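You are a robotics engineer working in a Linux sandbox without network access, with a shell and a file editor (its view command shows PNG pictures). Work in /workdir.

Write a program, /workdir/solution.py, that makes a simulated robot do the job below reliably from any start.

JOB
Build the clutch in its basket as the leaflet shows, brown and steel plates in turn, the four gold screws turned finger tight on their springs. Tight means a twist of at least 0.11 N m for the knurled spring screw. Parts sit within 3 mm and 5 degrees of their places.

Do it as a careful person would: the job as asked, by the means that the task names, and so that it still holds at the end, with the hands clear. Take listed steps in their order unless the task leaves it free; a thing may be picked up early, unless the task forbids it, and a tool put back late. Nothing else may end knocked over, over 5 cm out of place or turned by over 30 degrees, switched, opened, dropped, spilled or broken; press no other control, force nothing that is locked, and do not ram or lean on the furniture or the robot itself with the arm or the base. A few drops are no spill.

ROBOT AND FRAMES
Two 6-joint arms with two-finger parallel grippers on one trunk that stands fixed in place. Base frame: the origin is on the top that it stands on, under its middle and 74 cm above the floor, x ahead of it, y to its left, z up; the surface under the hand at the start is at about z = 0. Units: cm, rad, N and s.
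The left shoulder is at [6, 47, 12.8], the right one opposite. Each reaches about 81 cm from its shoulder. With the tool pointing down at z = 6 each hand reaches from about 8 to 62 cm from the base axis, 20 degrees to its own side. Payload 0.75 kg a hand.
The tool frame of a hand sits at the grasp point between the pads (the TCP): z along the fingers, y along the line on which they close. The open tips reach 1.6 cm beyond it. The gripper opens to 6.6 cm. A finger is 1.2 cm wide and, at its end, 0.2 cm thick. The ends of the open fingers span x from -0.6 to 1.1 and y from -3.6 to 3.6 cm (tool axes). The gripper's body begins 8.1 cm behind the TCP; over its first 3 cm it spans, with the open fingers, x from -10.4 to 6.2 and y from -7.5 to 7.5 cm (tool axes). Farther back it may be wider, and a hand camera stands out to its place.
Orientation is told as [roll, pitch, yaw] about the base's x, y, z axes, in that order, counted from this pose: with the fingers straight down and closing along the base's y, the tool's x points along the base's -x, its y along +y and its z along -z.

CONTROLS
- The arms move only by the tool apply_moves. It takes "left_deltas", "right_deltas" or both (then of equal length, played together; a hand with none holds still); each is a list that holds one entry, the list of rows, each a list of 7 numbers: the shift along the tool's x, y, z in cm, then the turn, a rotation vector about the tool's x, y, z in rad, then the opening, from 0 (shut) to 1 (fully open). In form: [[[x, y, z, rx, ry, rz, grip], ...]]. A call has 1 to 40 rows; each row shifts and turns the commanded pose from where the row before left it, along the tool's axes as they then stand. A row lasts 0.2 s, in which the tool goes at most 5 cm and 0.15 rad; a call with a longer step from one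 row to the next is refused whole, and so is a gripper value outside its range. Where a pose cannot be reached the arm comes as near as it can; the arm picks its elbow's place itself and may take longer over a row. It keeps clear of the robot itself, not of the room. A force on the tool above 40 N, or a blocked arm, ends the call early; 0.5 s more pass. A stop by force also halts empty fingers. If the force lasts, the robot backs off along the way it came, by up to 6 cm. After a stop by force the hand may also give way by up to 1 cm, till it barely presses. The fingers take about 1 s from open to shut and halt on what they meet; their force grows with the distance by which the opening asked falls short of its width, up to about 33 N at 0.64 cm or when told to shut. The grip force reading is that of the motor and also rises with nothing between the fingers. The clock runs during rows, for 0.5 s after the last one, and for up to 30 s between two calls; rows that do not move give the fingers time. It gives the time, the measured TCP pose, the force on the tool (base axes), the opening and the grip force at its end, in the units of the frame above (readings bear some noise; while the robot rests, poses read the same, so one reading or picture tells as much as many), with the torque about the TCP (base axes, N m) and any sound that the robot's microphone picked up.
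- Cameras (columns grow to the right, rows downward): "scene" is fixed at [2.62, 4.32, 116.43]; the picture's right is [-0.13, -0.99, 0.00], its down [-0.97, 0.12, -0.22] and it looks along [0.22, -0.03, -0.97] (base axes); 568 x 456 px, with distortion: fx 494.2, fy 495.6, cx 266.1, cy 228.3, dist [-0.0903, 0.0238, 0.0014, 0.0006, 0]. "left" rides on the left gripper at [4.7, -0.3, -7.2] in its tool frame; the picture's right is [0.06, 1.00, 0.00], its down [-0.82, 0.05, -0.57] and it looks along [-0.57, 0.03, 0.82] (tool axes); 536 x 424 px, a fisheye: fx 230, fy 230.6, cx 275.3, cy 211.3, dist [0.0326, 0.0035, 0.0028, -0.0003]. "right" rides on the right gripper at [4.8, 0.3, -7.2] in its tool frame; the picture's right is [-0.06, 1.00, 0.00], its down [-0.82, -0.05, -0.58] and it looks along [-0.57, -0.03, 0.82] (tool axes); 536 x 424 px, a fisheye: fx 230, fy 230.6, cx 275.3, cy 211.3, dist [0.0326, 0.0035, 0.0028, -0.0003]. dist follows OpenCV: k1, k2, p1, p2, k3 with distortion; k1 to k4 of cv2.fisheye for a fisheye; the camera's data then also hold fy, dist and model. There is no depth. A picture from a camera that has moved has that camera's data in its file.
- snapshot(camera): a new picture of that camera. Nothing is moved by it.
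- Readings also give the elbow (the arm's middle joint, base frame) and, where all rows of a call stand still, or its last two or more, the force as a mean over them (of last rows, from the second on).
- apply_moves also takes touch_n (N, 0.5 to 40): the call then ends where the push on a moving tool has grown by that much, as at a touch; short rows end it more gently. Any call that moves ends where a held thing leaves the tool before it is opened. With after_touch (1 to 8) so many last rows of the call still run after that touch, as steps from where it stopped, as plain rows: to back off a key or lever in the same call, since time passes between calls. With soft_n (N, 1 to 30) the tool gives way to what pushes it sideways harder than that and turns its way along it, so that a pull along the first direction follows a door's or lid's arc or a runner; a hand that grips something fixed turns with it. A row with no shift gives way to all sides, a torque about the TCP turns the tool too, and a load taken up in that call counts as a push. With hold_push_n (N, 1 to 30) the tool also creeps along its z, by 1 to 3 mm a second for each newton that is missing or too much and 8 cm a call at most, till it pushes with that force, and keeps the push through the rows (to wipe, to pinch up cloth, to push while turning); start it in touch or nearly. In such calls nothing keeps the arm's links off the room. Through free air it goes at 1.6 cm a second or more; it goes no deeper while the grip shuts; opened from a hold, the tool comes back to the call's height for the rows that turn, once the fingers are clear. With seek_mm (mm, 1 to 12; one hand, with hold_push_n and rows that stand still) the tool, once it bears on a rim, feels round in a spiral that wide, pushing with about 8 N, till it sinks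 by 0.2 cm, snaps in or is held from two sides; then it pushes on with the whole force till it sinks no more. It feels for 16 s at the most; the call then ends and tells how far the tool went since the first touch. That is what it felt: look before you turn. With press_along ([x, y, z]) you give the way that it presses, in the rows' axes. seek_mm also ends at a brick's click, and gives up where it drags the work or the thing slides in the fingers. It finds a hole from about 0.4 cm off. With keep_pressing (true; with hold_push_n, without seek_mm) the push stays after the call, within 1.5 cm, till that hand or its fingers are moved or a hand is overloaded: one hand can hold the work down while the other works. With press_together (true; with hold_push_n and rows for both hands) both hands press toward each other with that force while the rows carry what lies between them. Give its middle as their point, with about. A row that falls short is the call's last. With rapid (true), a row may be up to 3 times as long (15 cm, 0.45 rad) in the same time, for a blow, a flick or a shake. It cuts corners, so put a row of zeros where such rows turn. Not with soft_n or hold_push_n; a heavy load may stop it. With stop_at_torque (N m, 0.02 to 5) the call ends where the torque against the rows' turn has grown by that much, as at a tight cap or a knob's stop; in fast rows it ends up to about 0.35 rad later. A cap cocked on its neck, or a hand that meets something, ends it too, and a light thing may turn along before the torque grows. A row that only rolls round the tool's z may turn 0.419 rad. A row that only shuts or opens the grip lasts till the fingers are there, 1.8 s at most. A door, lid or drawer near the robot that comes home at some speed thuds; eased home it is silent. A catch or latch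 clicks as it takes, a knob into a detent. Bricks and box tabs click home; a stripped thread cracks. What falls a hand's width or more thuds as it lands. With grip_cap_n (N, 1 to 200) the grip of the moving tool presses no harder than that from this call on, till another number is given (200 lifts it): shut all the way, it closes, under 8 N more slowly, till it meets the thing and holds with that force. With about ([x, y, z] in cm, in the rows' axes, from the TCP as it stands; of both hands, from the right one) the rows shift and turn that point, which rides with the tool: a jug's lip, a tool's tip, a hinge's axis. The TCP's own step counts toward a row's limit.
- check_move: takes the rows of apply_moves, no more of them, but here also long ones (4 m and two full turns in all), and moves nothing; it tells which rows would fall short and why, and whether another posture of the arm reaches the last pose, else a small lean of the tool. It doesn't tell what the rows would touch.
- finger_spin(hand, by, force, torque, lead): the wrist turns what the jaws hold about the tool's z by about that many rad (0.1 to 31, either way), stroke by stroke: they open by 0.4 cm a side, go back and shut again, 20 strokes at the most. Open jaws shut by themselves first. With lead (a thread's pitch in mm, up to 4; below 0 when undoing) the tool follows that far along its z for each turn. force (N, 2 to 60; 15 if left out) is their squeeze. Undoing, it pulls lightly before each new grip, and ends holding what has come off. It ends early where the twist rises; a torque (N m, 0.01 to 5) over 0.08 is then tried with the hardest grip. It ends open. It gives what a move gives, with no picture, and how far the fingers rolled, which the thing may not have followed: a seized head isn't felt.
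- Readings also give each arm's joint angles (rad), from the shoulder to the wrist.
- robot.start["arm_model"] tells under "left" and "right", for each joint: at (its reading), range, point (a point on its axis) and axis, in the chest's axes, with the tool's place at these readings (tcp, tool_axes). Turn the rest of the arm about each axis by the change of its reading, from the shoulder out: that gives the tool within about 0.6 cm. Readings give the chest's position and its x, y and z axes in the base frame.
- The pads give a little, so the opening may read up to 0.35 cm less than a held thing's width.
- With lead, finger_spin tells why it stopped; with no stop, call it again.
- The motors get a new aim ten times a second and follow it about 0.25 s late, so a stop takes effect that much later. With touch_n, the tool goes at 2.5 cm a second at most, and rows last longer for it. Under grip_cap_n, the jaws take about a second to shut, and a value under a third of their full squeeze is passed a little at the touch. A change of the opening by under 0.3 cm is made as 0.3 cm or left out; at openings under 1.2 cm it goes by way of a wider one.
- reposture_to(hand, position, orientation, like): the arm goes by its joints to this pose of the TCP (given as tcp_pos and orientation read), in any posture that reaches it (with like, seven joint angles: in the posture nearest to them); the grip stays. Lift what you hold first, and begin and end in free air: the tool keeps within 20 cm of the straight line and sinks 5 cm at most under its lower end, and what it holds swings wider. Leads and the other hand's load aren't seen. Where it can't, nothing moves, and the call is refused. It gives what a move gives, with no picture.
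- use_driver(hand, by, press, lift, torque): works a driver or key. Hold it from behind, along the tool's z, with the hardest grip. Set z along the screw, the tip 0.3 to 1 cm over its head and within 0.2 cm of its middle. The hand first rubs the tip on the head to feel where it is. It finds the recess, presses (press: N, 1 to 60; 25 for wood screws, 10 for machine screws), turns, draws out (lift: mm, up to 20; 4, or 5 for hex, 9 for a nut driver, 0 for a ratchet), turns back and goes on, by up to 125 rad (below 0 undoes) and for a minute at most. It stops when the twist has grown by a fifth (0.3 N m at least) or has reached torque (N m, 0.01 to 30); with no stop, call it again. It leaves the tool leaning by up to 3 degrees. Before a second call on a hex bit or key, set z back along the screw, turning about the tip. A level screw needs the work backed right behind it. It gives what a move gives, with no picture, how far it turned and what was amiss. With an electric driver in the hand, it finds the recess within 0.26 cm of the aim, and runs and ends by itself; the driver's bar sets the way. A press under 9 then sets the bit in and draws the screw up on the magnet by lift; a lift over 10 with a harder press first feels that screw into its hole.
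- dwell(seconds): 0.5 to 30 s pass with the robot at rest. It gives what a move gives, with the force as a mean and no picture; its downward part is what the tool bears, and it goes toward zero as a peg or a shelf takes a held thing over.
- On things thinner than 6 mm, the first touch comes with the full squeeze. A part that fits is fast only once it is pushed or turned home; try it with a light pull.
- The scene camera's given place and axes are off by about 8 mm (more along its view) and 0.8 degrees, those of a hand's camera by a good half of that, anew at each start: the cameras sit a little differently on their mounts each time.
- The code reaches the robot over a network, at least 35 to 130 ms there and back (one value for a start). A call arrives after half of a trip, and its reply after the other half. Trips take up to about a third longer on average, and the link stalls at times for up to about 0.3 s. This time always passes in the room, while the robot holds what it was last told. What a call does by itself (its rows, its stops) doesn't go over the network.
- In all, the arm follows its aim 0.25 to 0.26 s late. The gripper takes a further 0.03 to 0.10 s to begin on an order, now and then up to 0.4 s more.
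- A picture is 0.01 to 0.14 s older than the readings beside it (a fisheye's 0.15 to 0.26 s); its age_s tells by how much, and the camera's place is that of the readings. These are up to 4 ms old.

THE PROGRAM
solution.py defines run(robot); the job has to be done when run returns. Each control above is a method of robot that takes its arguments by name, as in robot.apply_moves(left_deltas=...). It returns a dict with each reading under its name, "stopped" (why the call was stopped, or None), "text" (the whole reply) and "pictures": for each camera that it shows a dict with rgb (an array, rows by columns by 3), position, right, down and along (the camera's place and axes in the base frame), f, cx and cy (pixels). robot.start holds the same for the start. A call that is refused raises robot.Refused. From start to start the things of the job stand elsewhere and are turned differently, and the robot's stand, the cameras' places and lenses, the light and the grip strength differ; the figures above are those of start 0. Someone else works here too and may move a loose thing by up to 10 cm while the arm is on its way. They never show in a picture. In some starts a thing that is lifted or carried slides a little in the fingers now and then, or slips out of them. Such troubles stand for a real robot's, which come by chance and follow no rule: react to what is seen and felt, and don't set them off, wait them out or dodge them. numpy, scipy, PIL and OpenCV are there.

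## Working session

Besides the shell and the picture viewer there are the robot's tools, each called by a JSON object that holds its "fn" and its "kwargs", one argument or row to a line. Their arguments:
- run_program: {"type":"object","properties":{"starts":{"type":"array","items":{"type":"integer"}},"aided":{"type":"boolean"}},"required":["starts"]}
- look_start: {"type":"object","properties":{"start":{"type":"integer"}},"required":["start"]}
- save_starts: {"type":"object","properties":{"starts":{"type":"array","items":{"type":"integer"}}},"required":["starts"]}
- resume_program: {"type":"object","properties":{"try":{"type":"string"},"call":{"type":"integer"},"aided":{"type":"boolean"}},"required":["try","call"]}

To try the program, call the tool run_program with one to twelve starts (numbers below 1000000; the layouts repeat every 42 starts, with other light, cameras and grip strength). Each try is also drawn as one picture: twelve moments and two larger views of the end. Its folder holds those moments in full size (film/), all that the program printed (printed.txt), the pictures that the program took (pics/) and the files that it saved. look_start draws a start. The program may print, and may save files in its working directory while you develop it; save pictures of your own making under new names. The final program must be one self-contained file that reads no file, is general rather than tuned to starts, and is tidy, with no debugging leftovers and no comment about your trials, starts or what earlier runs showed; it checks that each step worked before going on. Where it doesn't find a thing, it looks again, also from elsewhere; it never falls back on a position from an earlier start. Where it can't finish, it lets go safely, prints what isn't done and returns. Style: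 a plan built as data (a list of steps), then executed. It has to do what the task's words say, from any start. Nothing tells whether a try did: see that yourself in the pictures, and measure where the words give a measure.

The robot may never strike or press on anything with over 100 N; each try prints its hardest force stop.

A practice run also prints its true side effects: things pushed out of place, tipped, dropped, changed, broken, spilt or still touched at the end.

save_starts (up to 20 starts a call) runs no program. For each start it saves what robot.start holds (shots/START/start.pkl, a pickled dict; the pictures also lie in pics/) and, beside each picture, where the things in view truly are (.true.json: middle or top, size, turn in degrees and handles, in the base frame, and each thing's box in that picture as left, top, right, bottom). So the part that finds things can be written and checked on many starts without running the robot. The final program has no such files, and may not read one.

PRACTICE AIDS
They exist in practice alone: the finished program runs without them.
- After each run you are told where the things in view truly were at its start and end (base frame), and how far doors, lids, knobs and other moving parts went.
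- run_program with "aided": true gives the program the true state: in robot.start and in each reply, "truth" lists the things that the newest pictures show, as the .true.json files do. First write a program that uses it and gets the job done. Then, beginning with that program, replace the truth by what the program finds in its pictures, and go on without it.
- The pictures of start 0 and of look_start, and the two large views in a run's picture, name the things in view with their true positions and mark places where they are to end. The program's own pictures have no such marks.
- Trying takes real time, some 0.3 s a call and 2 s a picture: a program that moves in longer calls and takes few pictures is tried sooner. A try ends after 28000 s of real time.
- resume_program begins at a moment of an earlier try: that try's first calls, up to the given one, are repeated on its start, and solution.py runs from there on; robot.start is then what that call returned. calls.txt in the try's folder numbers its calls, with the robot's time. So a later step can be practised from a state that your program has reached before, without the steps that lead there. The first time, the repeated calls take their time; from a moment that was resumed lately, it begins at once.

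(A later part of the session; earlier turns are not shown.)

```bash
cd /workdir; ls; ls src dev | head -150; wc -l solution.py src/*.py; cmp solution.py dev/solution_final_b.py && echo same
```

```text
dev
pics
runs
shots
solution.py
src
start0
dev:
a.png
a1.png
a2.png
b.png
ba0.py
base.py
build.py
calib1.pkl
calib1.py
calib2.pkl
calib2.py
calib3.py
cam.py
cams0.pkl
chk.py
colours.pkl
colours.py
dims.py
dims2.py
dims3.py
e.py
e1.py
e2.py
e3.py
e4.py
fing.py
fing2.py
fing3.py
fing4.py
fric.py
g2.pkl
geo.py
geo2.py
heights.py
kin.py
lagres.pkl
lastpics.py
lib.py
mem.log
mem.sh
mkstate.py
mont.py
pm.py
pm2.py
rec.py
replay_pics.py
solution_032.py
solution_039.py
solution_041.py
solution_046.py
solution_final_a.py
solution_final_b.py
src_027
src_030
src_031
src_033
src_039
src_041
src_046
src_050
src_old
steps.pkl
steps.py
sub.py
t.py
t10.py
t11.py
t12.py
t13.py
t14.py
t15.py
t16.py
t17.py
t18.py
t19.py
t2.py
t20.py
t21.py
t22.py
t23.py
t24.py
t25.py
t26.py
t27.py
t28.py
t29.py
t3.py
t30.py
t31.py
t32.py
t33.py
t34.py
t35.py
t36.py
t37.py
t38.py
t39.py
t4.py
t40.py
t41.py
t42.py
t43.py
t44.py
t45.py
t46.py
t47.py
t48.py
t5.py
t6.py
t7.py
t8.py
t9.py
tplan.py
truth.py
truth.txt
view.py
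x1.py
x12.py
x2.py
x3.py
x4.py
x5.py
x6.py
x7.py
x8.py
xbase.py
xdrop.py
xexp.py
xl.py
xr.py
xs.py
xstop.py
xt.py
xturn.py

src:
00_geometry.py
10_camera.py
15_colours.py
20_shapes.py
21_hand.py
22_parts.py
25_clutch.py
30_arm.py
40_calibration.py
45_finding.py
46_fallen.py
50_world.py
55_lookout.py
  2598 solution.py
   124 src/00_geometry.py
   173 src/10_camera.py
    69 src/15_colours.py
   176 src/20_shapes.py
    73 src/21_hand.py
   175 src/22_parts.py
    91 src/25_clutch.py
   307 src/30_arm.py
    73 src/40_calibration.py
   235 src/45_finding.py
    76 src/46_fallen.py
   131 src/50_world.py
   202 src/55_lookout.py
   226 src/60_planning.py
   289 src/70_skills.py
   121 src/80_building.py
    29 src/90_plan.py
  5168 total
same
```

```bash
cd /workdir; cat src/70_skills.py
```

```text
# ---------------------------------------------------------------- handling the parts

class Handler(Planner):
    """Takes parts up, passes them on and lays them down."""

    def spot(self, arm, thing, pivot, doubt, swings=(0,)):
        """Bring a thing's pose up to date from the hand that is about to take it; it may have swung about the pivot's y."""
        view, part, others = arm.look(), thing.shape, self.world.besides(thing)
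        results = []
        for swing, reaches in product(swings, ((12, 8, 5, 3, 2, 1.5), (4, 3, 2, 1.5))):
            fit = refit(view, Thing(part, swung(pivot, swing) @ thing.pose), others, pivot, doubt, reaches)
            results.append((likeness([view], part, fit, others) - 0.08 * abs(swing), fit.pose))
        score, pose = max(results, key=lambda result: result[0])
        if score < 0.4:
            raise Trouble(f"the {part.name} is not where it was")
        thing.pose = pose

    def grasp(self, thing, take):
        arm, part = take.arm, thing.shape
        goal = shift(0, 0, 0.15 * take.grip.on_table) @ thing.pose @ take.pose
        arm.move(backed(goal, 0.8), 0.15, 2, 1.2)
        arm.move(goal, 0.1, 4, 0.6, height=1)
        if take.grip.on_table:
            arm.press(3)
        arm.shut(part.squeeze)
        if abs(arm.opening + 0.12 - take.grip.width) > 0.2:
            arm.set_opening(take.opening)
            raise Trouble(f"the fingers missed the {part.name}")
        held = inverse(arm.tool) @ thing.pose
        arm.load, arm.attempts = thing, 0
        arm.held = arm.grasped = shift(0, -carry(held @ take.pose, PAD)[1], 0) @ held

    def check_hold(self, arm, view):
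        """Measure how the part sits in the fingers, where it may have slid or swung."""
        part = arm.load.shape
        if arm.opening < 0.15:
            raise Trouble(f"the {part.name} slipped out of the fingers")
        fit = fit_held(view, part, arm.grasped, 1, 1)
        if fit.support < part.clear_support(arm.grasped):
            fit = max(fit, fit_held(view, part, arm.grasped, 4, 8), key=lambda other: other.support - 0.06 * (other is not fit))
        if fit.support < 0.4:
            raise Trouble(f"the {part.name} is not to be seen in the fingers")
        arm.held = inverse(arm.tool) @ fit.pose
        if np.abs(carry(arm.held, part.hull.centres) - carry(arm.grasped, part.hull.centres)).max() > 0.18:
            arm.grasped = arm.held

    def approach(self, thing, take):
        self.use(take.arm)
        take.arm.set_opening(take.opening)
        self.travel(take.arm, backed(thing.pose @ take.pose, APPROACH))
        self.spot(take.arm, thing, frame(at=thing.core), [0.4, 0.4, 0.12, 0.02, 0.02, 0.05])

    def pick(self, thing, take):
        arm = take.arm
        self.approach(thing, take)
        self.grasp(thing, take)
        self.world.loose.remove(thing)
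        self.rise(arm, next((by for by in range(4, 12) if self.world.gaps(Balls.at(thing.rims + by * Z)).min() > 1.5), 4))
        self.check_hold(arm, arm.look())

    def take_from(self, giver, take):
        """Close in on the giver's load and grasp it, unless it has swung so far that the hands must meet anew."""
        thing, taker, pad = giver.load, take.arm, giver.tool @ frame(at=PAD)
        for back, doubt, swings in ((3, 0.3, 0.13 * np.arange(-6, 7)), (1, 0.2, (0,))):
            taker.move(backed(thing.pose @ take.pose, back), 0.2, 2)
            self.spot(taker, thing, pad, [doubt] * 3 + [0.02, 0.05, 0.02], swings)
            swing = difference(giver.tool, thing.pose @ inverse(giver.held))[4]
            if abs(swing) > 0.25:
                giver.held = giver.grasped = swung(frame(at=PAD), swing) @ giver.held
                raise Trouble(f"the {thing.shape.name} has swung in the fingers")
        self.grasp(thing, take)

    def hand_over(self, giver, pose, take):
        thing, taker = giver.load, take.arm
        self.use(giver)
        self.travel(giver, pose @ inverse(giver.held))
        self.check_hold(giver, giver.look())
        thing.pose = giver.tool @ giver.held
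        taker.set_opening(take.opening)
        self.travel(taker, backed(thing.pose @ take.pose, 6))
        try:
            self.take_from(giver, take)
        except Trouble:
            taker.move(backed(taker.tool, 6), 1, 1, 1.5)
            raise
        giver.let_go(1.6)
        giver.move(backed(giver.tool, 6), 1, 1, 1.5)
        self.use(taker)
        self.check_hold(taker, taker.look())

    def put_down(self, arm, pose):
        thing = arm.load
        self.use(arm)
        self.travel(arm, backed(pose @ inverse(arm.held), APPROACH))
        self.check_hold(arm, arm.look())
        for height in (0.9, 0.1):
            arm.move(shift(0, 0, height) @ pose @ inverse(arm.held), 0.1, 3, 0.8, height=1)
        thing.pose = pose
        arm.let_go(1.4)
        self.world.loose.append(thing)
        arm.move(backed(arm.tool, APPROACH), 1, 1, 1.2)

    def riders(self, thing):
        """The small parts that would be knocked if a plate were lifted."""
        sweep = lattice([0], [0], np.arange(0.5, 4, 0.2)).reshape(-1, 1, 3)
        return [other for other in self.world.loose if isinstance(thing.shape, Plate) and isinstance(other.shape, SmallPart)
                and thing.distance(other.rims - sweep).min() < 0.12]


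class Fitter(Handler):
    """Puts the parts into the clutch."""

    def __init__(self, robot, parts):
        super().__init__(robot, parts)
        self.unchecked = None

    def sight_clutch(self, view, *more, least=0.5):
        """The clutch's pose as this camera has it."""
        outline = outline_of(CLUTCH, [*self.world.built, *more])
        fits = [fit_edges([view], outline, self.world.clutch.pose, [0.3] * 3 + [0.01] * 3, reaches) for reaches in ((6, 4, 2, 1.5), (3, 2, 1.5))]
        fit = max(fits, key=lambda fit: fit.support)
        if fit.support < least:
            raise Trouble("the clutch does not show clearly")
        return fit.pose

    def sight_load(self, arm):
        view = arm.look()
        self.check_hold(arm, view)
        return self.sight_clutch(view, Thing(arm.load.shape, arm.tool @ arm.held))

    def lower(self, arm, step, leeway):
        """Line the held part up over its guide and lower it; tells whether it has gone in."""
        def go(z, within, tries):
            return arm.move(clutch @ step.at(z) @ inverse(arm.held), within, tries, 0.5, carry(arm.held, step.part.leads), 0.4)

        def height():
            return (inverse(clutch) @ arm.tool @ arm.held)[2, 3]

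        def is_down(z, slack):
            off = difference(clutch @ step.at(z), arm.tool @ arm.held)
            return np.hypot(*off[:2]) < 0.4 and off[2] < slack and np.hypot(*off[3:5]) < step.cant

        for _ in range(7):
            clutch = self.sight_load(arm)
            if is_down(step.releases[0], step.slack / 2):
                return True
            if go(step.entry + HOVER, step.play, 0):
                break
            go(step.entry + HOVER, 0.8 * step.play, 6)
        release = self.releasing(arm, step, inverse(arm.held), arm.opening)[1]
        if release is None:
            raise Trouble(f"the {step.part.name} sits badly in the fingers")
        held_up = not go(max(release, step.entry - 0.45), 0.14, 2) and height() > step.entry - 0.3
        if held_up and release < step.entry - 0.45 or step.part is SCREW:
            arm.press(6, seek_mm=3)
        if height() > step.entry - 0.2 > release + 0.2:
            return False
        if height() > release + 0.15 and step.part is not SCREW:
            go(release, 0.08, 2)
        clutch = self.sight_load(arm)
        return is_down(release, step.slack + leeway)

    def settled(self, view, step, least):
        """Where the part has come to rest on its way to the seat, in the clutch's frame; None if it does not show there."""
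        clutch = self.sight_clutch(view, Thing(step.part, self.world.clutch.pose @ step.at(step.seat[2])), least=0)
        others = [Thing(CLUTCH, clutch)] + [Thing(thing.shape, clutch @ inverse(self.world.clutch.pose) @ thing.pose) for thing in self.world.built]
        fits = [refit(view, thing, others, frame(at=thing.core), [0.08, 0.08, 0.3, 0.04, 0.04, 0.03], (5, 3, 2, 1.5))
                for thing in (Thing(step.part, clutch @ step.at(z)) for z in np.arange(step.seat[2], step.entry + 0.4, 0.4))]
        best = max(fits, key=lambda fit: fit.support + 0.08 * (fit is fits[0]))
        return inverse(clutch) @ best.pose if best.support > least and face_colour([view], step.part, best.pose, others) > 0.5 else None

    def insert(self, arm, step, turn):
        arm.held, arm.grasped = arm.held @ inverse(turn), arm.grasped @ inverse(turn)
        self.use(arm)
        self.travel(arm, self.world.clutch.pose @ step.at(step.over) @ inverse(arm.held))
        for leeway in (0, 0.06, 0.12):
            if self.lower(arm, step, leeway):
                break
            arm.relax()
            self.rise(arm, step.entry + 1.2 - (arm.tool @ arm.held)[2, 3])
        else:
            raise Trouble(f"the {step.part.name} does not go in")
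        self.unchecked = arm.load
        arm.let_go(LET_GO)
        self.rise(arm, 5)

    def drag_round(self, thing, take):
        """Drag a ring that hangs in the clutch round with the fingertips: it drops into its slots, or tips up and can be gripped."""
        arm = take.arm
        turn = -wrapped(heading(inverse(self.world.clutch.pose) @ thing.pose), 2 * np.pi / thing.shape.folds)
        self.approach(thing, take)
        arm.set_opening(0)
        arm.move(backed(thing.pose @ take.pose, 0.8), 0.15, 2, 1.2)
        self.world.loose.remove(thing)
        self.unchecked = thing
        for angle in (0, turn + 0.08 * np.sign(turn)):
            arm.move(thing.pose @ yawed(angle) @ take.pose, 0.1, 3, 0.3, height=1)
        self.rise(arm, 5)

    def confirm(self, step):
        """See that the part which was let go has come to rest in its seat."""
        thing, world = self.unchecked, self.world
        thing.pose = world.clutch.pose @ step.at(step.seat[2])
        arm = min(self.arms, key=lambda arm: apart(arm.tool, thing.pose))

        def is_home(rest):
            return rest is not None and rest[2, 3] < step.seat[2] + 0.3 and np.sin(lean(rest)) < 0.09

        arm.set_opening(FULL_OPENING)
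        rests = [self.settled(arm.look(), step, 0.74) if apart(arm.tool, thing.pose) < 12 else None]
        if not is_home(rests[0]):
            rests = [self.settled(view, step, 0.67 if isinstance(step.part, Plate) else 0.58) for view in self.close_views(thing, arm, 3)]
        self.unchecked = None
        if sum(map(is_home, rests)) > len(rests) / 2:
            return world.built.append(thing)
        seen = [rest for rest in rests if rest is not None]
        if not seen or isinstance(step.part, Plate):
            self.lost.append(thing)
            raise Trouble(f"the {step.part.name} is not in its place")
        thing.pose = world.clutch.pose @ seen[-1]
        world.loose.append(thing)
        raise Trouble(f"the {step.part.name} has not gone home")


class Tightener(Fitter):
    """Turns the screws, stroke by stroke."""

    @staticmethod
    def has_head(arm):
        return abs(arm.opening + 0.15 - 2 * SCREW.head.radius) < 0.12

    def take_head(self, arm, pose):
        """Shut the fingers on the middle of the screw's head, clear of its flange."""
        for attempt in range(4):
            arm.move(shift(0, 0, 0.08 * attempt) @ pose, 0.13, 5, 0.7, height=0.7)
            arm.set_opening(0, grip_cap_n=SCREW.squeeze)
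            if self.has_head(arm) and abs(pose[:3, 0] @ (carry(arm.tool, TIP) - carry(pose, TIP))) < 0.22:
                return
            arm.set_opening(AROUND_HEAD)
        raise Trouble("the fingers miss the screw's head")

    def stroke(self, arm, pose, by, **options):
        """Take the head, turn it, let go and turn back; gives the angle made, whether it met resistance, and the twist."""
        self.take_head(arm, pose)
        place, began = carry(pose, TIP), arm.angles[5]
        try:
            torque = arm.wind(by, place, **options)
            made, resisted = abs(arm.angles[5] - began), arm.resisted
            if not self.has_head(arm):
                raise Trouble("the screw's head slid out of the fingers")
        finally:
            arm.set_opening(AROUND_HEAD)
        friction = arm.wind(-made, place)
        return made, resisted, torque - friction

    def tighten(self, step):
        """Run a screw down its thread till it bears, then turn on with the hardest grip, the fingers slipping at the end."""
        clutch = self.world.clutch.pose
        screw = min((thing for thing in self.world.built if thing.shape is SCREW), key=lambda thing: apart(thing.pose, clutch @ step.at(0)))

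        def over_head(azimuth, tips):
            axes = turn_onto(Z, clutch[:3, 2]) @ hand_axes(azimuth)
            return frame(axes, carry(clutch @ step.at(screw.pose[2, 3]), tips * Z)) @ frame(at=-TIP)

        arm = min(self.arms, key=lambda arm: arm.strain(over_head(arm.bearing(screw.core), 2.6)) + self.noise())
        middle = arm.solve(over_head(arm.bearing(screw.core), 2.6))
        if middle is None:
            raise Trouble("no hand reaches the screw")
        azimuth = arm.bearing(screw.core) + arm.linkage.roll_sense * middle[5] + STROKE / 2
        self.use(arm)
        arm.set_opening(AROUND_HEAD)
        self.travel(arm, over_head(azimuth, 2.6))
        clutch = self.sight_clutch(arm.look())
        arm.move(over_head(azimuth, 1.9), 0.15, 4, 0.7)

        halts = 0
        for _ in range(14):
            made, resisted, _ = self.stroke(arm, over_head(azimuth, 0.55), STROKE, stop_at_torque=BEARING_TWIST)
            screw.pose[2, 3] = max(step.tight, screw.pose[2, 3] - THREAD * made / (2 * np.pi))
            halts = halts + 1 if resisted else 0
            if halts > (0 if screw.pose[2, 3] < step.tight + 0.7 * THREAD else 2):
                break
        twists = []
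        while len(twists) < 5 or (np.mean(sorted(twists)[-3:]) < 1.3 * step.twist and len(twists) < 10):
            twists.append(self.stroke(arm, over_head(azimuth, 0.55), LAST_STROKE)[2])
        self.rise(arm, 4)
        if not halts and np.mean(sorted(twists)[-3:]) < step.twist:
            raise Trouble("the screw does not get tight")
        screw.pose[2, 3] = step.tight
```

```bash
cd /workdir; cat src/45_finding.py src/22_parts.py
```

```text
# ---------------------------------------------------------------- finding things in pictures

class Chart:
    """The pictures laid onto a level plane and averaged."""
    CELL = 0.2

    def __init__(self, views, low, high, z):
        self.points = lattice(np.arange(low[0], high[0], self.CELL), np.arange(low[1], high[1], self.CELL), [z])[:, :, 0]
        self.sheets = []
        for view in views:
            distance = np.linalg.norm(self.points - view.eye, axis=2)
            pixels = view.project(self.points).astype(np.float32)
            weight = view.sample(view.clear, pixels) * ramp((view.eye[2] - z) / distance, 0.3, 0.7) * (30 / distance) ** 3
            self.sheets.append((view, pixels, weight.astype(np.float32)))
        self.cover = sum(weight for _, _, weight in self.sheets)

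    def of(self, colour):
        return sum(weight * view.shows(colour, pixels) for view, pixels, weight in self.sheets) / (self.cover + 0.01)

    def matches(self, shape, turns, least):
        """Scores and level poses, the best first, at which the shape's footprint has its colour and the border round it has not."""
        cells = int((shape.size + shape.border) / self.CELL)
        ticks = self.CELL * np.arange(-cells, cells + 1)
        layer, scores = self.of(shape.colours[0]), []
        for turn in turns:
            gap = shape.footprint(lattice(ticks, ticks, [0])[:, :, 0] @ rot(turn * Z))
            inner, outer = gap < 0, (gap > 0.35 * shape.border) & (gap < shape.border)
            scores.append(cv2.filter2D(layer, -1, inner / inner.sum() - outer / outer.sum(), borderType=cv2.BORDER_REPLICATE))
        best = np.max(scores, 0)
        peaks = np.argwhere((best > least) & (best == ndimage.maximum_filter(best, int(min(shape.size, 6) / self.CELL) | 1)))
        return [(best[i, j], shift(*self.points[i, j]) @ yawed(turns[np.argmax([score[i, j] for score in scores])]))
                for i, j in sorted(peaks, key=lambda peak: -best[tuple(peak)])]


def best_views(views, points, others, count):
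    """The nearest views that show most of the points."""
    near = sorted(views, key=lambda view: np.linalg.norm(view.eye - points.mean(0)))
    near = [view for view in near if view.sees(points).mean() > 0.55][:2 * count]
    return [view for view in near if in_sight(view, points, others).mean() > 0.5][:count]


def over_table(points):
    return np.abs(np.clip(points[:, :2], *TABLE) - points[:, :2]).max() < 6


def find_fixtures(views, shape, chart, others):
    """The things of a shape that stand on the table beside the others."""
    outline = shape.edges(Z)[0][0].points
    guesses = [frame(guess[:3, :3], guess[:3, 3] * [1, 1, 0]) for _, guess in chart.matches(shape, shape.turns, 0.12)]
    fits, found = [], []
    for pose in [guess for guess in guesses if over_table(carry(guess, outline))][:3 * shape.most]:
        chosen = best_views(views, carry(pose, outline), [], 4)
        fits.append(fit_edges(chosen, outline_of(shape, others), pose, [1, 1, 0.1, 0.005, 0.005, 0.1], shape.reaches))
    for fit in sorted(fits, key=lambda fit: -fit.support):
        if fit.support > shape.least_support and fit.count > 60 and all(thing.distance(carry(fit.pose, Z)) > 3 for thing in found + others):
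            found.append(Thing(shape, shift(*fit.pose[:2, 3], 0) @ yawed(heading(fit.pose))))
    return found[:shape.most]


class Shadows:
    """How well a part, turned in various ways about its core, covers its colours in the pictures."""

    def __init__(self, views, part, core, turns):
        self.part, self.core, self.turns = part, core, np.array(turns)
        self.marks = [(view, *self.cast(view)) for view in views]

    def cast(self, view):
        """March a sheaf of rays up to the part; gives where each comes nearest, and its weight for each colour."""
        part = self.part
        reach = np.linalg.norm(part.hull.centres - part.core, axis=1).max() + part.margin
        ticks = np.arange(-reach, reach, part.grain)
        sheaf = lattice(ticks, ticks, [0]).reshape(-1, 3)
        sheaf = sheaf[np.linalg.norm(sheaf, axis=1) < reach] @ turn_onto(Z, unit(self.core - view.eye)).T
        rays = unit(sheaf + self.core - view.eye)
        points, rays = (sheaf - reach * rays) @ self.turns + part.core, rays @ self.turns
        closest, gap = points, np.full(points.shape[:2], np.inf)
        for _ in range(16):
            ahead = part.distance(points)
            closest, gap = np.where((ahead < gap)[..., None], points, closest), np.minimum(gap, ahead)
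            points = points + rays * np.maximum(ahead, 0)[..., None]
        struck = np.argmin([solid.distance(closest) for solid in part.solids], 0)
        offsets = (closest - part.core) @ self.turns.transpose(0, 2, 1)
        seen = view.sees(self.core + offsets)
        hits = {colour: seen & (gap < 0.03) & np.array([own is colour for own in part.colours])[struck] for colour in part.colours}
        border = seen & (gap > 0.08) & (gap < part.margin)
        area = hits[part.colours[0]].sum(1, keepdims=True) + 3
        weights = {colour: 1.5 * hit / area for colour, hit in hits.items()}
        weights[part.colours[0]] = hits[part.colours[0]] / area - border / (border.sum(1, keepdims=True) + 3)
        used = np.argsort(gap >= part.margin, axis=1, kind="stable")[:, :(gap < part.margin).sum(1).max()]
        return np.take_along_axis(offsets, used[..., None], 1), {colour: np.take_along_axis(weight, used, 1) for colour, weight in weights.items()}

    def rate(self, shifts):
        """A score up to about 1 for each shift (rows) and turn (columns)."""
        scores = 0
        for view, offsets, weights in self.marks:
            slides = view.project(self.core + shifts) - view.project(self.core)
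            pixels = view.project(self.core + offsets).astype(np.float32) + slides.astype(np.float32)[:, None, None]
            scores += sum(((view.shows(colour, pixels) - 0.3) * weight).sum(2) for colour, weight in weights.items())
        lowest = [self.part.lowest(self.pose(turn)) for turn in self.turns] + shifts[:, 2:]
        return scores / len(self.marks) - 0.5 * np.maximum(-0.15 - lowest, 0)

    def pose(self, turn, moved=0.0):
        return frame(turn, self.core + moved - turn @ self.part.core)

    def best(self, step, across, upward, count=1):
        """The best poses and their scores within some steps, no two turned alike."""
        level = step * np.arange(-across, across + 1)
        shifts = lattice(level, level, step * np.arange(-upward, upward + 1)).reshape(-1, 3)
        scores = self.rate(shifts) - 0.01 * np.linalg.norm(shifts, axis=1, keepdims=True)
        chosen = []
        for k in np.argsort(-scores.max(0)):
            if len(chosen) < count and all(self.turns[k][:, 2] @ self.turns[j][:, 2] < np.cos(self.part.unlike) for j in chosen):
                chosen.append(k)
        return [(self.pose(self.turns[k], shifts[scores[:, k].argmax()]), scores[:, k].max()) for k in chosen]


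def refit(view, thing, others, pivot, sigma, reaches):
    """Fit a thing to a picture; sigma is the doubt in its pose, along and about the axes of a pivot."""
    offset, outline = inverse(pivot) @ thing.pose, outline_of(thing.shape, others)
    fit = fit_edges([view], lambda view, pose: [(edges.moved(offset), judge) for edges, judge in outline(view, pose @ offset)], pivot, sigma, reaches)
    return replace(fit, pose=fit.pose @ offset)


def swung(pivot, by):
    """The motion that turns things about a pivot's y."""
    return pivot @ frame(rot(by * Y)) @ inverse(pivot)


def fit_held(view, part, held, slides, swings):
    """The best fit of a part in the fingers, tried up to some steps of sliding and swinging from where it was held."""
    pad = view.tool @ frame(at=PAD)
    fits = []
    for slide, swing in product(range(-slides, slides + 1), range(-swings, swings + 1)):
        guess = Thing(part, pad @ nudge([0.1 * slide, 0, 0.05 * slide, 0, 0.065 * swing, 0]) @ frame(at=-PAD) @ held)
        fit = refit(view, guess, [], pad, [0.12, 0.04, 0.07 + 0.04 * slides, 0.03, 0.06, 0.03], part.reaches)
        fits.append((fit.support * min(1, fit.count / 30) - 0.01 * np.hypot(slide, swing), fit))
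    return max(fits, key=lambda entry: entry[0])[1]


def shadow_score(views, part, pose):
    return Shadows(views, part, carry(pose, part.core), [pose[:3, :3]]).rate(np.zeros((1, 3)))[0, 0]


def face_colour(views, part, pose, others):
    """How much of its usual colour the pictures show on a part's upper face."""
    face = carry(pose, part.face)
    shown = [view.shows(part.colours[0], view.project(face[in_sight(view, face, others)]))
             for view in views if unit(view.eye - pose[:3, 3]) @ pose[:3, 2] > 0.3]
    return sum(map(np.sum, shown)) / (part.coloured * sum(map(len, shown)) + 1)


def likeness(views, part, fit, others):
    """A score up to about 1. A plate need not stand out by its colour: it may lie on bare metal, or lean and mirror the table."""
    score = (1 - part.edge_share) * shadow_score(views, part, fit.pose) + part.edge_share * fit.support
    if not part.folds:
        return score
    return max(score, (fit.support - 0.1) * max(ramp(face_colour(views, part, fit.pose, others), 0.3, 0.8), ramp(lean(fit.pose), 0.15, 0.4)))


def keyed(views, part, pose):
    """A plate's pose, turned about its axis until its tabs, teeth or holes meet the pictures."""
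    marks = [(view, *part.edges(carry(inverse(pose), view.eye))[-1]) for view in views]
    turns = [pose[:3, :3] @ rot(turn * Z) for turn in np.arange(0, 2 * np.pi / part.folds, 0.045)]
    shadows = Shadows(views, part, carry(pose, part.core), turns)
    edges = [np.mean([find_edges(view, edges.moved(shadows.pose(turn)), 2, judge)[2].mean() for view, edges, judge in marks]) for turn in turns]
    return shadows.pose(turns[np.argmax(edges + 2 * shadows.rate(np.zeros((1, 3)))[0])])


def agreed(views, part, pose, others):
    """Each picture is a little off by itself, so the place is the mean of what they show singly."""
    depth = 0.02 if part is SPRING else 0.5
    fits = [fit_edges([view], outline_of(part, others), pose, [0.4, 0.4, depth, 0.01, 0.01, 0.01], (3, 2, 1.5)) for view in views]
    weights = [np.linalg.inv(fit.covariance[:3, :3] + 0.12 ** 2 * np.eye(3)) for fit in fits]
    return pose @ frame(at=np.linalg.solve(sum(weights), sum(weight @ difference(pose, fit.pose)[:3] for weight, fit in zip(weights, fits))))


def polished(views, part, pose, others):
    """A part's pose fitted to the pictures' edges from close to it; and a score up to about 1."""
    sigma = [0.2, 0.2, 0.2, 0.12, 0.12, 0.05]
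    if part.folds:
        pose = keyed(views, part, fit_edges(views, outline_of(part, others, slice(1)), pose, sigma, (5, 3, 2)).pose)
    fit = fit_edges(views, outline_of(part, others), pose, sigma, (4, 3, 2, 1.5))
    return fit.pose, likeness(views, part, fit, others)


def locate(views, part, guess, others, finely=True):
    """The pose of a part whose core lies near the guess, turned in any way; and a score up to about 1."""
    pose, steps = guess, round(1 / part.grain)
    for _ in range(1 + finely):
        (pose, score), = Shadows(views, part, carry(pose, part.core), [pose[:3, :3]]).best(1.5 * part.grain, steps, steps)
        if score > 0.5:
            break
    results = [polished(views, part, guess, others) if finely and part.folds else (pose, 0.0)]
    turns = [turn_onto(guess[:3, 2], axis) @ guess[:3, :3] for axis in part.axes]
    guesses = Shadows(views, part, carry(pose, part.core), turns).best(part.grain, 1, 1, part.guesses if finely else 1) if score > 0.12 else []
    for pose, _ in guesses:
        (pose, score), = Shadows(views, part, carry(pose, part.core), [pose[:3, :3]]).best(part.grain / 2, 3, 3)
        if finely or part.folds:
            pose, score = polished(views, part, pose, others)
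        results.append((pose, score))
        if len(results) > 4 and max(score for _, score in results) > 0.86:
            break
    pose, score = max(results, key=lambda result: result[1] + 0.04 * part.is_steady(result[0]))
    return (agreed(views, part, pose, others) if finely else pose), score


def is_taken(thing, others):
    """Whether other things already fill the place of a thing."""
    if isinstance(thing.shape, SmallPart):
        return any(other.distance(thing.core) < 0.35 or (other.shape is SPRING and np.linalg.norm(other.core - thing.core) < 1.2) for other in others)
    return any(np.mean(other.distance(carry(thing.pose, thing.shape.face)) < 0.35) > 0.4 for other in others)


def is_borne(thing, others):
    """Whether a thing lies on the table or on other things."""
    return thing.shape.lowest(thing.pose) < 1.6 or any(other.distance(thing.rims).min() < 0.7 for other in others)


def find_parts(views, part, charts, others, count, rejected=()):
    """Up to count such parts beside the other things, the surest first."""
    found, tried = [], list(rejected)
    for _, guess in sorted((match for chart in charts for match in chart.matches(part, [0.0], 0.14)), key=lambda match: -match[0]):
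        thing = Thing(part, guess @ frame(at=-part.core))
        known = others + [earlier for earlier, _ in found]
        if is_taken(thing, known) or not is_borne(thing, known) or any(apart(guess, earlier) < 1.3 for earlier in tried):
            continue
        if len(tried) > len(rejected) + count + 6 or sum(score > 0.62 for _, score in found) >= count:
            break
        tried.append(guess)
        chosen = best_views(views, thing.rims, others, 4)
        if len(chosen) > 1:
            thing.pose, score = locate(chosen, part, thing.pose, others, finely=False)
            if score > part.least_score and not is_taken(thing, known):
                found.append((thing, score))
    return [thing for thing, _ in sorted(found, key=lambda entry: -entry[1])[:count]]
# ---------------------------------------------------------------- the parts (z is up as they are built in)

POSTS = 1.905 * np.array([[1, 1], [-1, 1], [-1, -1], [1, -1]])


@dataclass(eq=False)
class Grip:
    """A way to hold a part: the tool's pose in the part's frame."""
    pose: np.ndarray
    width: float
    cost: float
    upper: bool = True
    on_table: bool = False


def both_ways(*slants):
    return (0.0, *slants, *np.negative(slants))


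class Part(Shape):
    """A loose part. Its first solid has its main colour; stances are the leans at which it stays put."""
    stances = (0.0,)
    squeeze, coloured = 200, 1.0

    def __init__(self):
        super().__init__()
        self.symmetries = [yawed(2 * np.pi * k / (self.folds or 24)) for k in range(self.folds or 24)]
        self.hull = Balls.at(np.vstack([arc(solid.radius, z, 8 + 2 * int(solid.radius)).points
                                        for solid in self.solids for z in (solid.low, solid.high)]))
        main = self.solids[0]
        self.face = arc(max(main.radius - 0.58, (main.radius + main.bore) / 2), main.high, 37).points
        self.grips = list(self.list_grips())

    def clear_support(self, held):
        """The support of a fit in the fingers above which no other pose need be tried."""
        return 0.6

    def is_steady(self, pose):
        return min(abs(lean(pose) - stance) for stance in self.stances) < 0.15

    def lowest(self, pose):
        """The height of its lowest point."""
        return pose[2, 3] + min(z * pose[2, 2] - solid.radius * np.sin(lean(pose)) for solid in self.solids for z in (solid.low, solid.high))


class Plate(Part):
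    """Its circles are those on its face: the radius, and how much an edge and its colour count there."""
    grain, margin, border, unlike, guesses, edge_share, least_score = 0.3, 0.7, 1.5, 0.2, 4, 0.33, 0.5
    leads, reaches = arc(4.5, 0, 4).points, (8, 5, 3, 2, 1.5)
    axes = np.array([Z] + [rot(turn * Z) @ rot(tilt * X) @ Z for tilt, count in ((0.11, 6), (0.22, 12), (0.36, 14))
                           for turn in np.arange(count) * 2 * np.pi / count])

    def footprint(self, points):
        return self.solids[0].distance(points + self.core)


class Ring(Plate):
    """It is pinched across its band, at one of its holds: angle, inner and outer radius, cost."""
    INNER, OUTER = 4.33, 5.5
    circles = (3.7, 0, -0.5), (INNER, 0.5, 0), (4.92, -1, 1), (OUTER, 0.5, 0), (6.1, 0, -0.5)
    touches = [Grip(frame(hand_axes(side, slant), (4.85, 0, 0)) @ frame(at=-TIP), 1.2, 2 * abs(slant))
               for side in (-np.pi / 2, np.pi / 2) for slant in both_ways(0.15, 0.3)]

    def list_grips(self):
        for angle, inner, outer, cost in self.holds:
            for side in (-np.pi / 2, np.pi / 2):
                def pinch(slant, tips):
                    return yawed(angle) @ frame(hand_axes(side, slant), ((inner + outer) / 2, 0, tips)) @ frame(at=-TIP)

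                for slant in (*both_ways(0.15, 0.3), 0.45, 0.6):
                    yield Grip(pinch(slant, -0.15), outer - inner, cost + 2 * abs(slant))
                for slant in both_ways(0.1):
                    yield Grip(pinch(slant, 0.5 * abs(slant)), outer - inner, cost + 4 + 20 * abs(slant), on_table=True)


class BrownPlate(Ring):
    name, folds, core, colours, coloured = "brown plate", 8, 0.15 * Z, (brown, grey), 0.65
    solids = Tube(Ring.OUTER, 0, 0.3, Ring.INNER), Lugs(6.3, 0.04, 0.26, 5.5, folds=8, half=0.59)
    holds = (0, Ring.INNER, 6.3, 0), (np.pi / 8, Ring.INNER, Ring.OUTER, 1)
    band = arc(5.52, 0.3, 5, 0.25).around(8, np.pi / 8) + arc(Ring.INNER, 0.3, 48).reversed()
    tabs = (line((6.3, -0.59, 0.26), (6.3, 0.59, 0.26), 4) + line((6.3, 0.59, 0.26), (5.5, 0.59, 0.26), 3, 0.25).mirrored()).around(8)

    def edges(self, eye):
        return [(self.band, None), (self.tabs, None)]


class SteelPlate(Ring):
    name, folds, core, colours = "steel plate", 6, 0.1 * Z, (grey, grey)
    solids = Tube(Ring.OUTER, 0, 0.2, Ring.INNER), Lugs(4.4, 0, 0.2, 3.95, folds=6, phase=np.pi / 6, half=0.5)
    holds = (*((angle, Ring.INNER, Ring.OUTER, abs(angle)) for angle in both_ways(np.pi / 12)), (np.pi / 6, 3.95, Ring.OUTER, 1))
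    band = arc(Ring.OUTER, 0.2, 56) + arc(Ring.INNER, 0.2, 6, 0.36).around(6).reversed()
    teeth = (line((3.95, 0.5, 0.2), (3.95, -0.5, 0.2), 4) + line((4.33, 0.5, 0.2), (3.95, 0.5, 0.2), 2, 0.35).mirrored()).around(6, np.pi / 6)

    def edges(self, eye):
        return [(self.band, None), (self.teeth, None)]


class PressurePlate(Plate):
    name, folds, core, colours = "pressure plate", 4, 0.6 * Z, (grey, grey)
    solids = disc, boss = Tube(5.5, 0, 0.8), Tube(1.29, 0.8, 2.6)
    circles = (4.0, -0.5, 0.5), (4.92, -0.5, 0.5), (5.5, 1, 0), (6.3, 0, -1)
    holes = arc(0.61, 0.8, 14, centre=POSTS[0]).around(4) + arc(0.67, 2.6, 14)

    def edges(self, eye):
        return [(self.disc.edges(eye, 48), None), (self.boss.edges(eye, 20), None), (self.holes, darker_inside)]

    def list_grips(self):
        for azimuth in np.arange(6) * np.pi / 12:
            for slant in (*both_ways(0.12, 0.3), 0.45, 0.6, 0.75):
                yield Grip(frame(hand_axes(azimuth, slant), 1.8 * Z) @ frame(at=-PAD), 2 * self.boss.radius, 1.5 * abs(slant - 0.1))


class SmallPart(Part):
    """It is round and has two holds, an upper and a lower one: the solid and the height of the pads."""
    grain, margin, border, unlike, guesses, edge_share, least_score = 0.17, 0.35, 1.5, 0.45, 36, 0.5, 0.3
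    folds, leads, reaches = 0, np.zeros((1, 3)), (2.5, 2, 1.5)
    axes = np.array([rot(turn * Z) @ rot(tilt * X) @ Z for tilt in np.linspace(0, np.pi, 11)
                     for turn in np.linspace(0, 2 * np.pi, max(1, round(18 * np.sin(tilt))), endpoint=False)])

    def footprint(self, points):
        return np.linalg.norm(points, axis=-1) - 0.85

    def list_grips(self):
        for (solid, height), way in zip(self.holds, (1, -1)):
            wider = [other for other in self.solids if other.radius > solid.radius]
            for slant in both_ways(0.12, 0.3, 0.45, 0.6, 0.75, 0.9, 1.1, 1.33, 1.57):
                for z in np.arange(height, solid.high + 0.2 if way > 0 else solid.low - 0.2, 0.05 * way):
                    pose = frame(hand_axes(0, slant + np.pi * (way < 0)), z * Z) @ frame(at=-PAD)
                    if all(other.distance(fingers(2 * solid.radius).moved(pose).centres).min() > 0.2 for other in wider):
                        yield Grip(pose, 2 * solid.radius, abs(slant - 0.1) + 3 * abs(z - height), way > 0)
                        break


class Lifter(SmallPart):
    name, core, colours, stances = "lifter", 1.9 * Z, (grey, grey, grey), (0.0, 1.88)
    solids = pin, flange, stem = Tube(0.58, 1.65, 3.22), Tube(1.11, 1.43, 1.65), Tube(0.37, 0, 1.43)
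    holds = (pin, 2.75), (stem, 0.7)

    def edges(self, eye):
        tip = arc(0.457, 3.42, 16)
        return [(self.stem.edges(eye, 12) + self.flange.thin_edges(eye, 32) + self.pin.edges(eye, 20) + tip, None)]


class Spring(SmallPart):
    name, core, colours, stances, squeeze = "spring", 1.2 * Z, (green,), (0.0, np.pi / 2), 15
    solids = coil, = Tube(0.85, 0.06, 2.34, 0.62),
    holds = (coil, 1.75), (coil, 0.45)
    axes = SmallPart.axes[SmallPart.axes[:, 2] > -0.01]

    def __init__(self):
        super().__init__()
        self.symmetries += [turn @ frame(DOWN, 2 * self.core) for turn in self.symmetries]

    def edges(self, eye):
        (top, top_bore), (bottom, bottom_bore) = wire_ring(eye, 0.727, 0.126, 2.22, 1), wire_ring(eye, 0.727, 0.126, 0.18, -1)
        return [(top + bottom + flanks(eye, 0.854, 0.15, 2.25, 8), green_ends), (top_bore + bottom_bore, None)]


class Screw(SmallPart):
    name, core, colours, stances = "screw", 0.6 * Z, (gold, gold, grey), (np.pi, 1.69, 0.0)
    solids = head, flange, shank = Tube(0.81, 0.15, 1.35), Tube(0.95, 0, 0.15), Tube(0.29, -1.1, 0)
    holds, leads = ((head, 0.75), (shank, -0.6)), np.array([[0, 0, shank.low]])

    def clear_support(self, held):
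        return 0.45 if held[2, 2] > 0.7 else 0.7

    def edges(self, eye):
        knurl = replace(self.head, radius=0.78)
        head = knurl.rim(eye, knurl.high, 28) + flanks(eye, knurl.radius, knurl.low, knurl.high, 7)
        flange = (arc(0.945, 0, 32), gold_ends) if eye[2] > 0 else (self.flange.thin_edges(eye, 32), None)
        return [(head + self.shank.edges(eye, 16), None), flange]


BROWN, STEEL, PRESSURE_PLATE, LIFTER, SPRING, SCREW = BrownPlate(), SteelPlate(), PressurePlate(), Lifter(), Spring(), Screw()
PARTS = PRESSURE_PLATE, BROWN, STEEL, SPRING, SCREW, LIFTER
```

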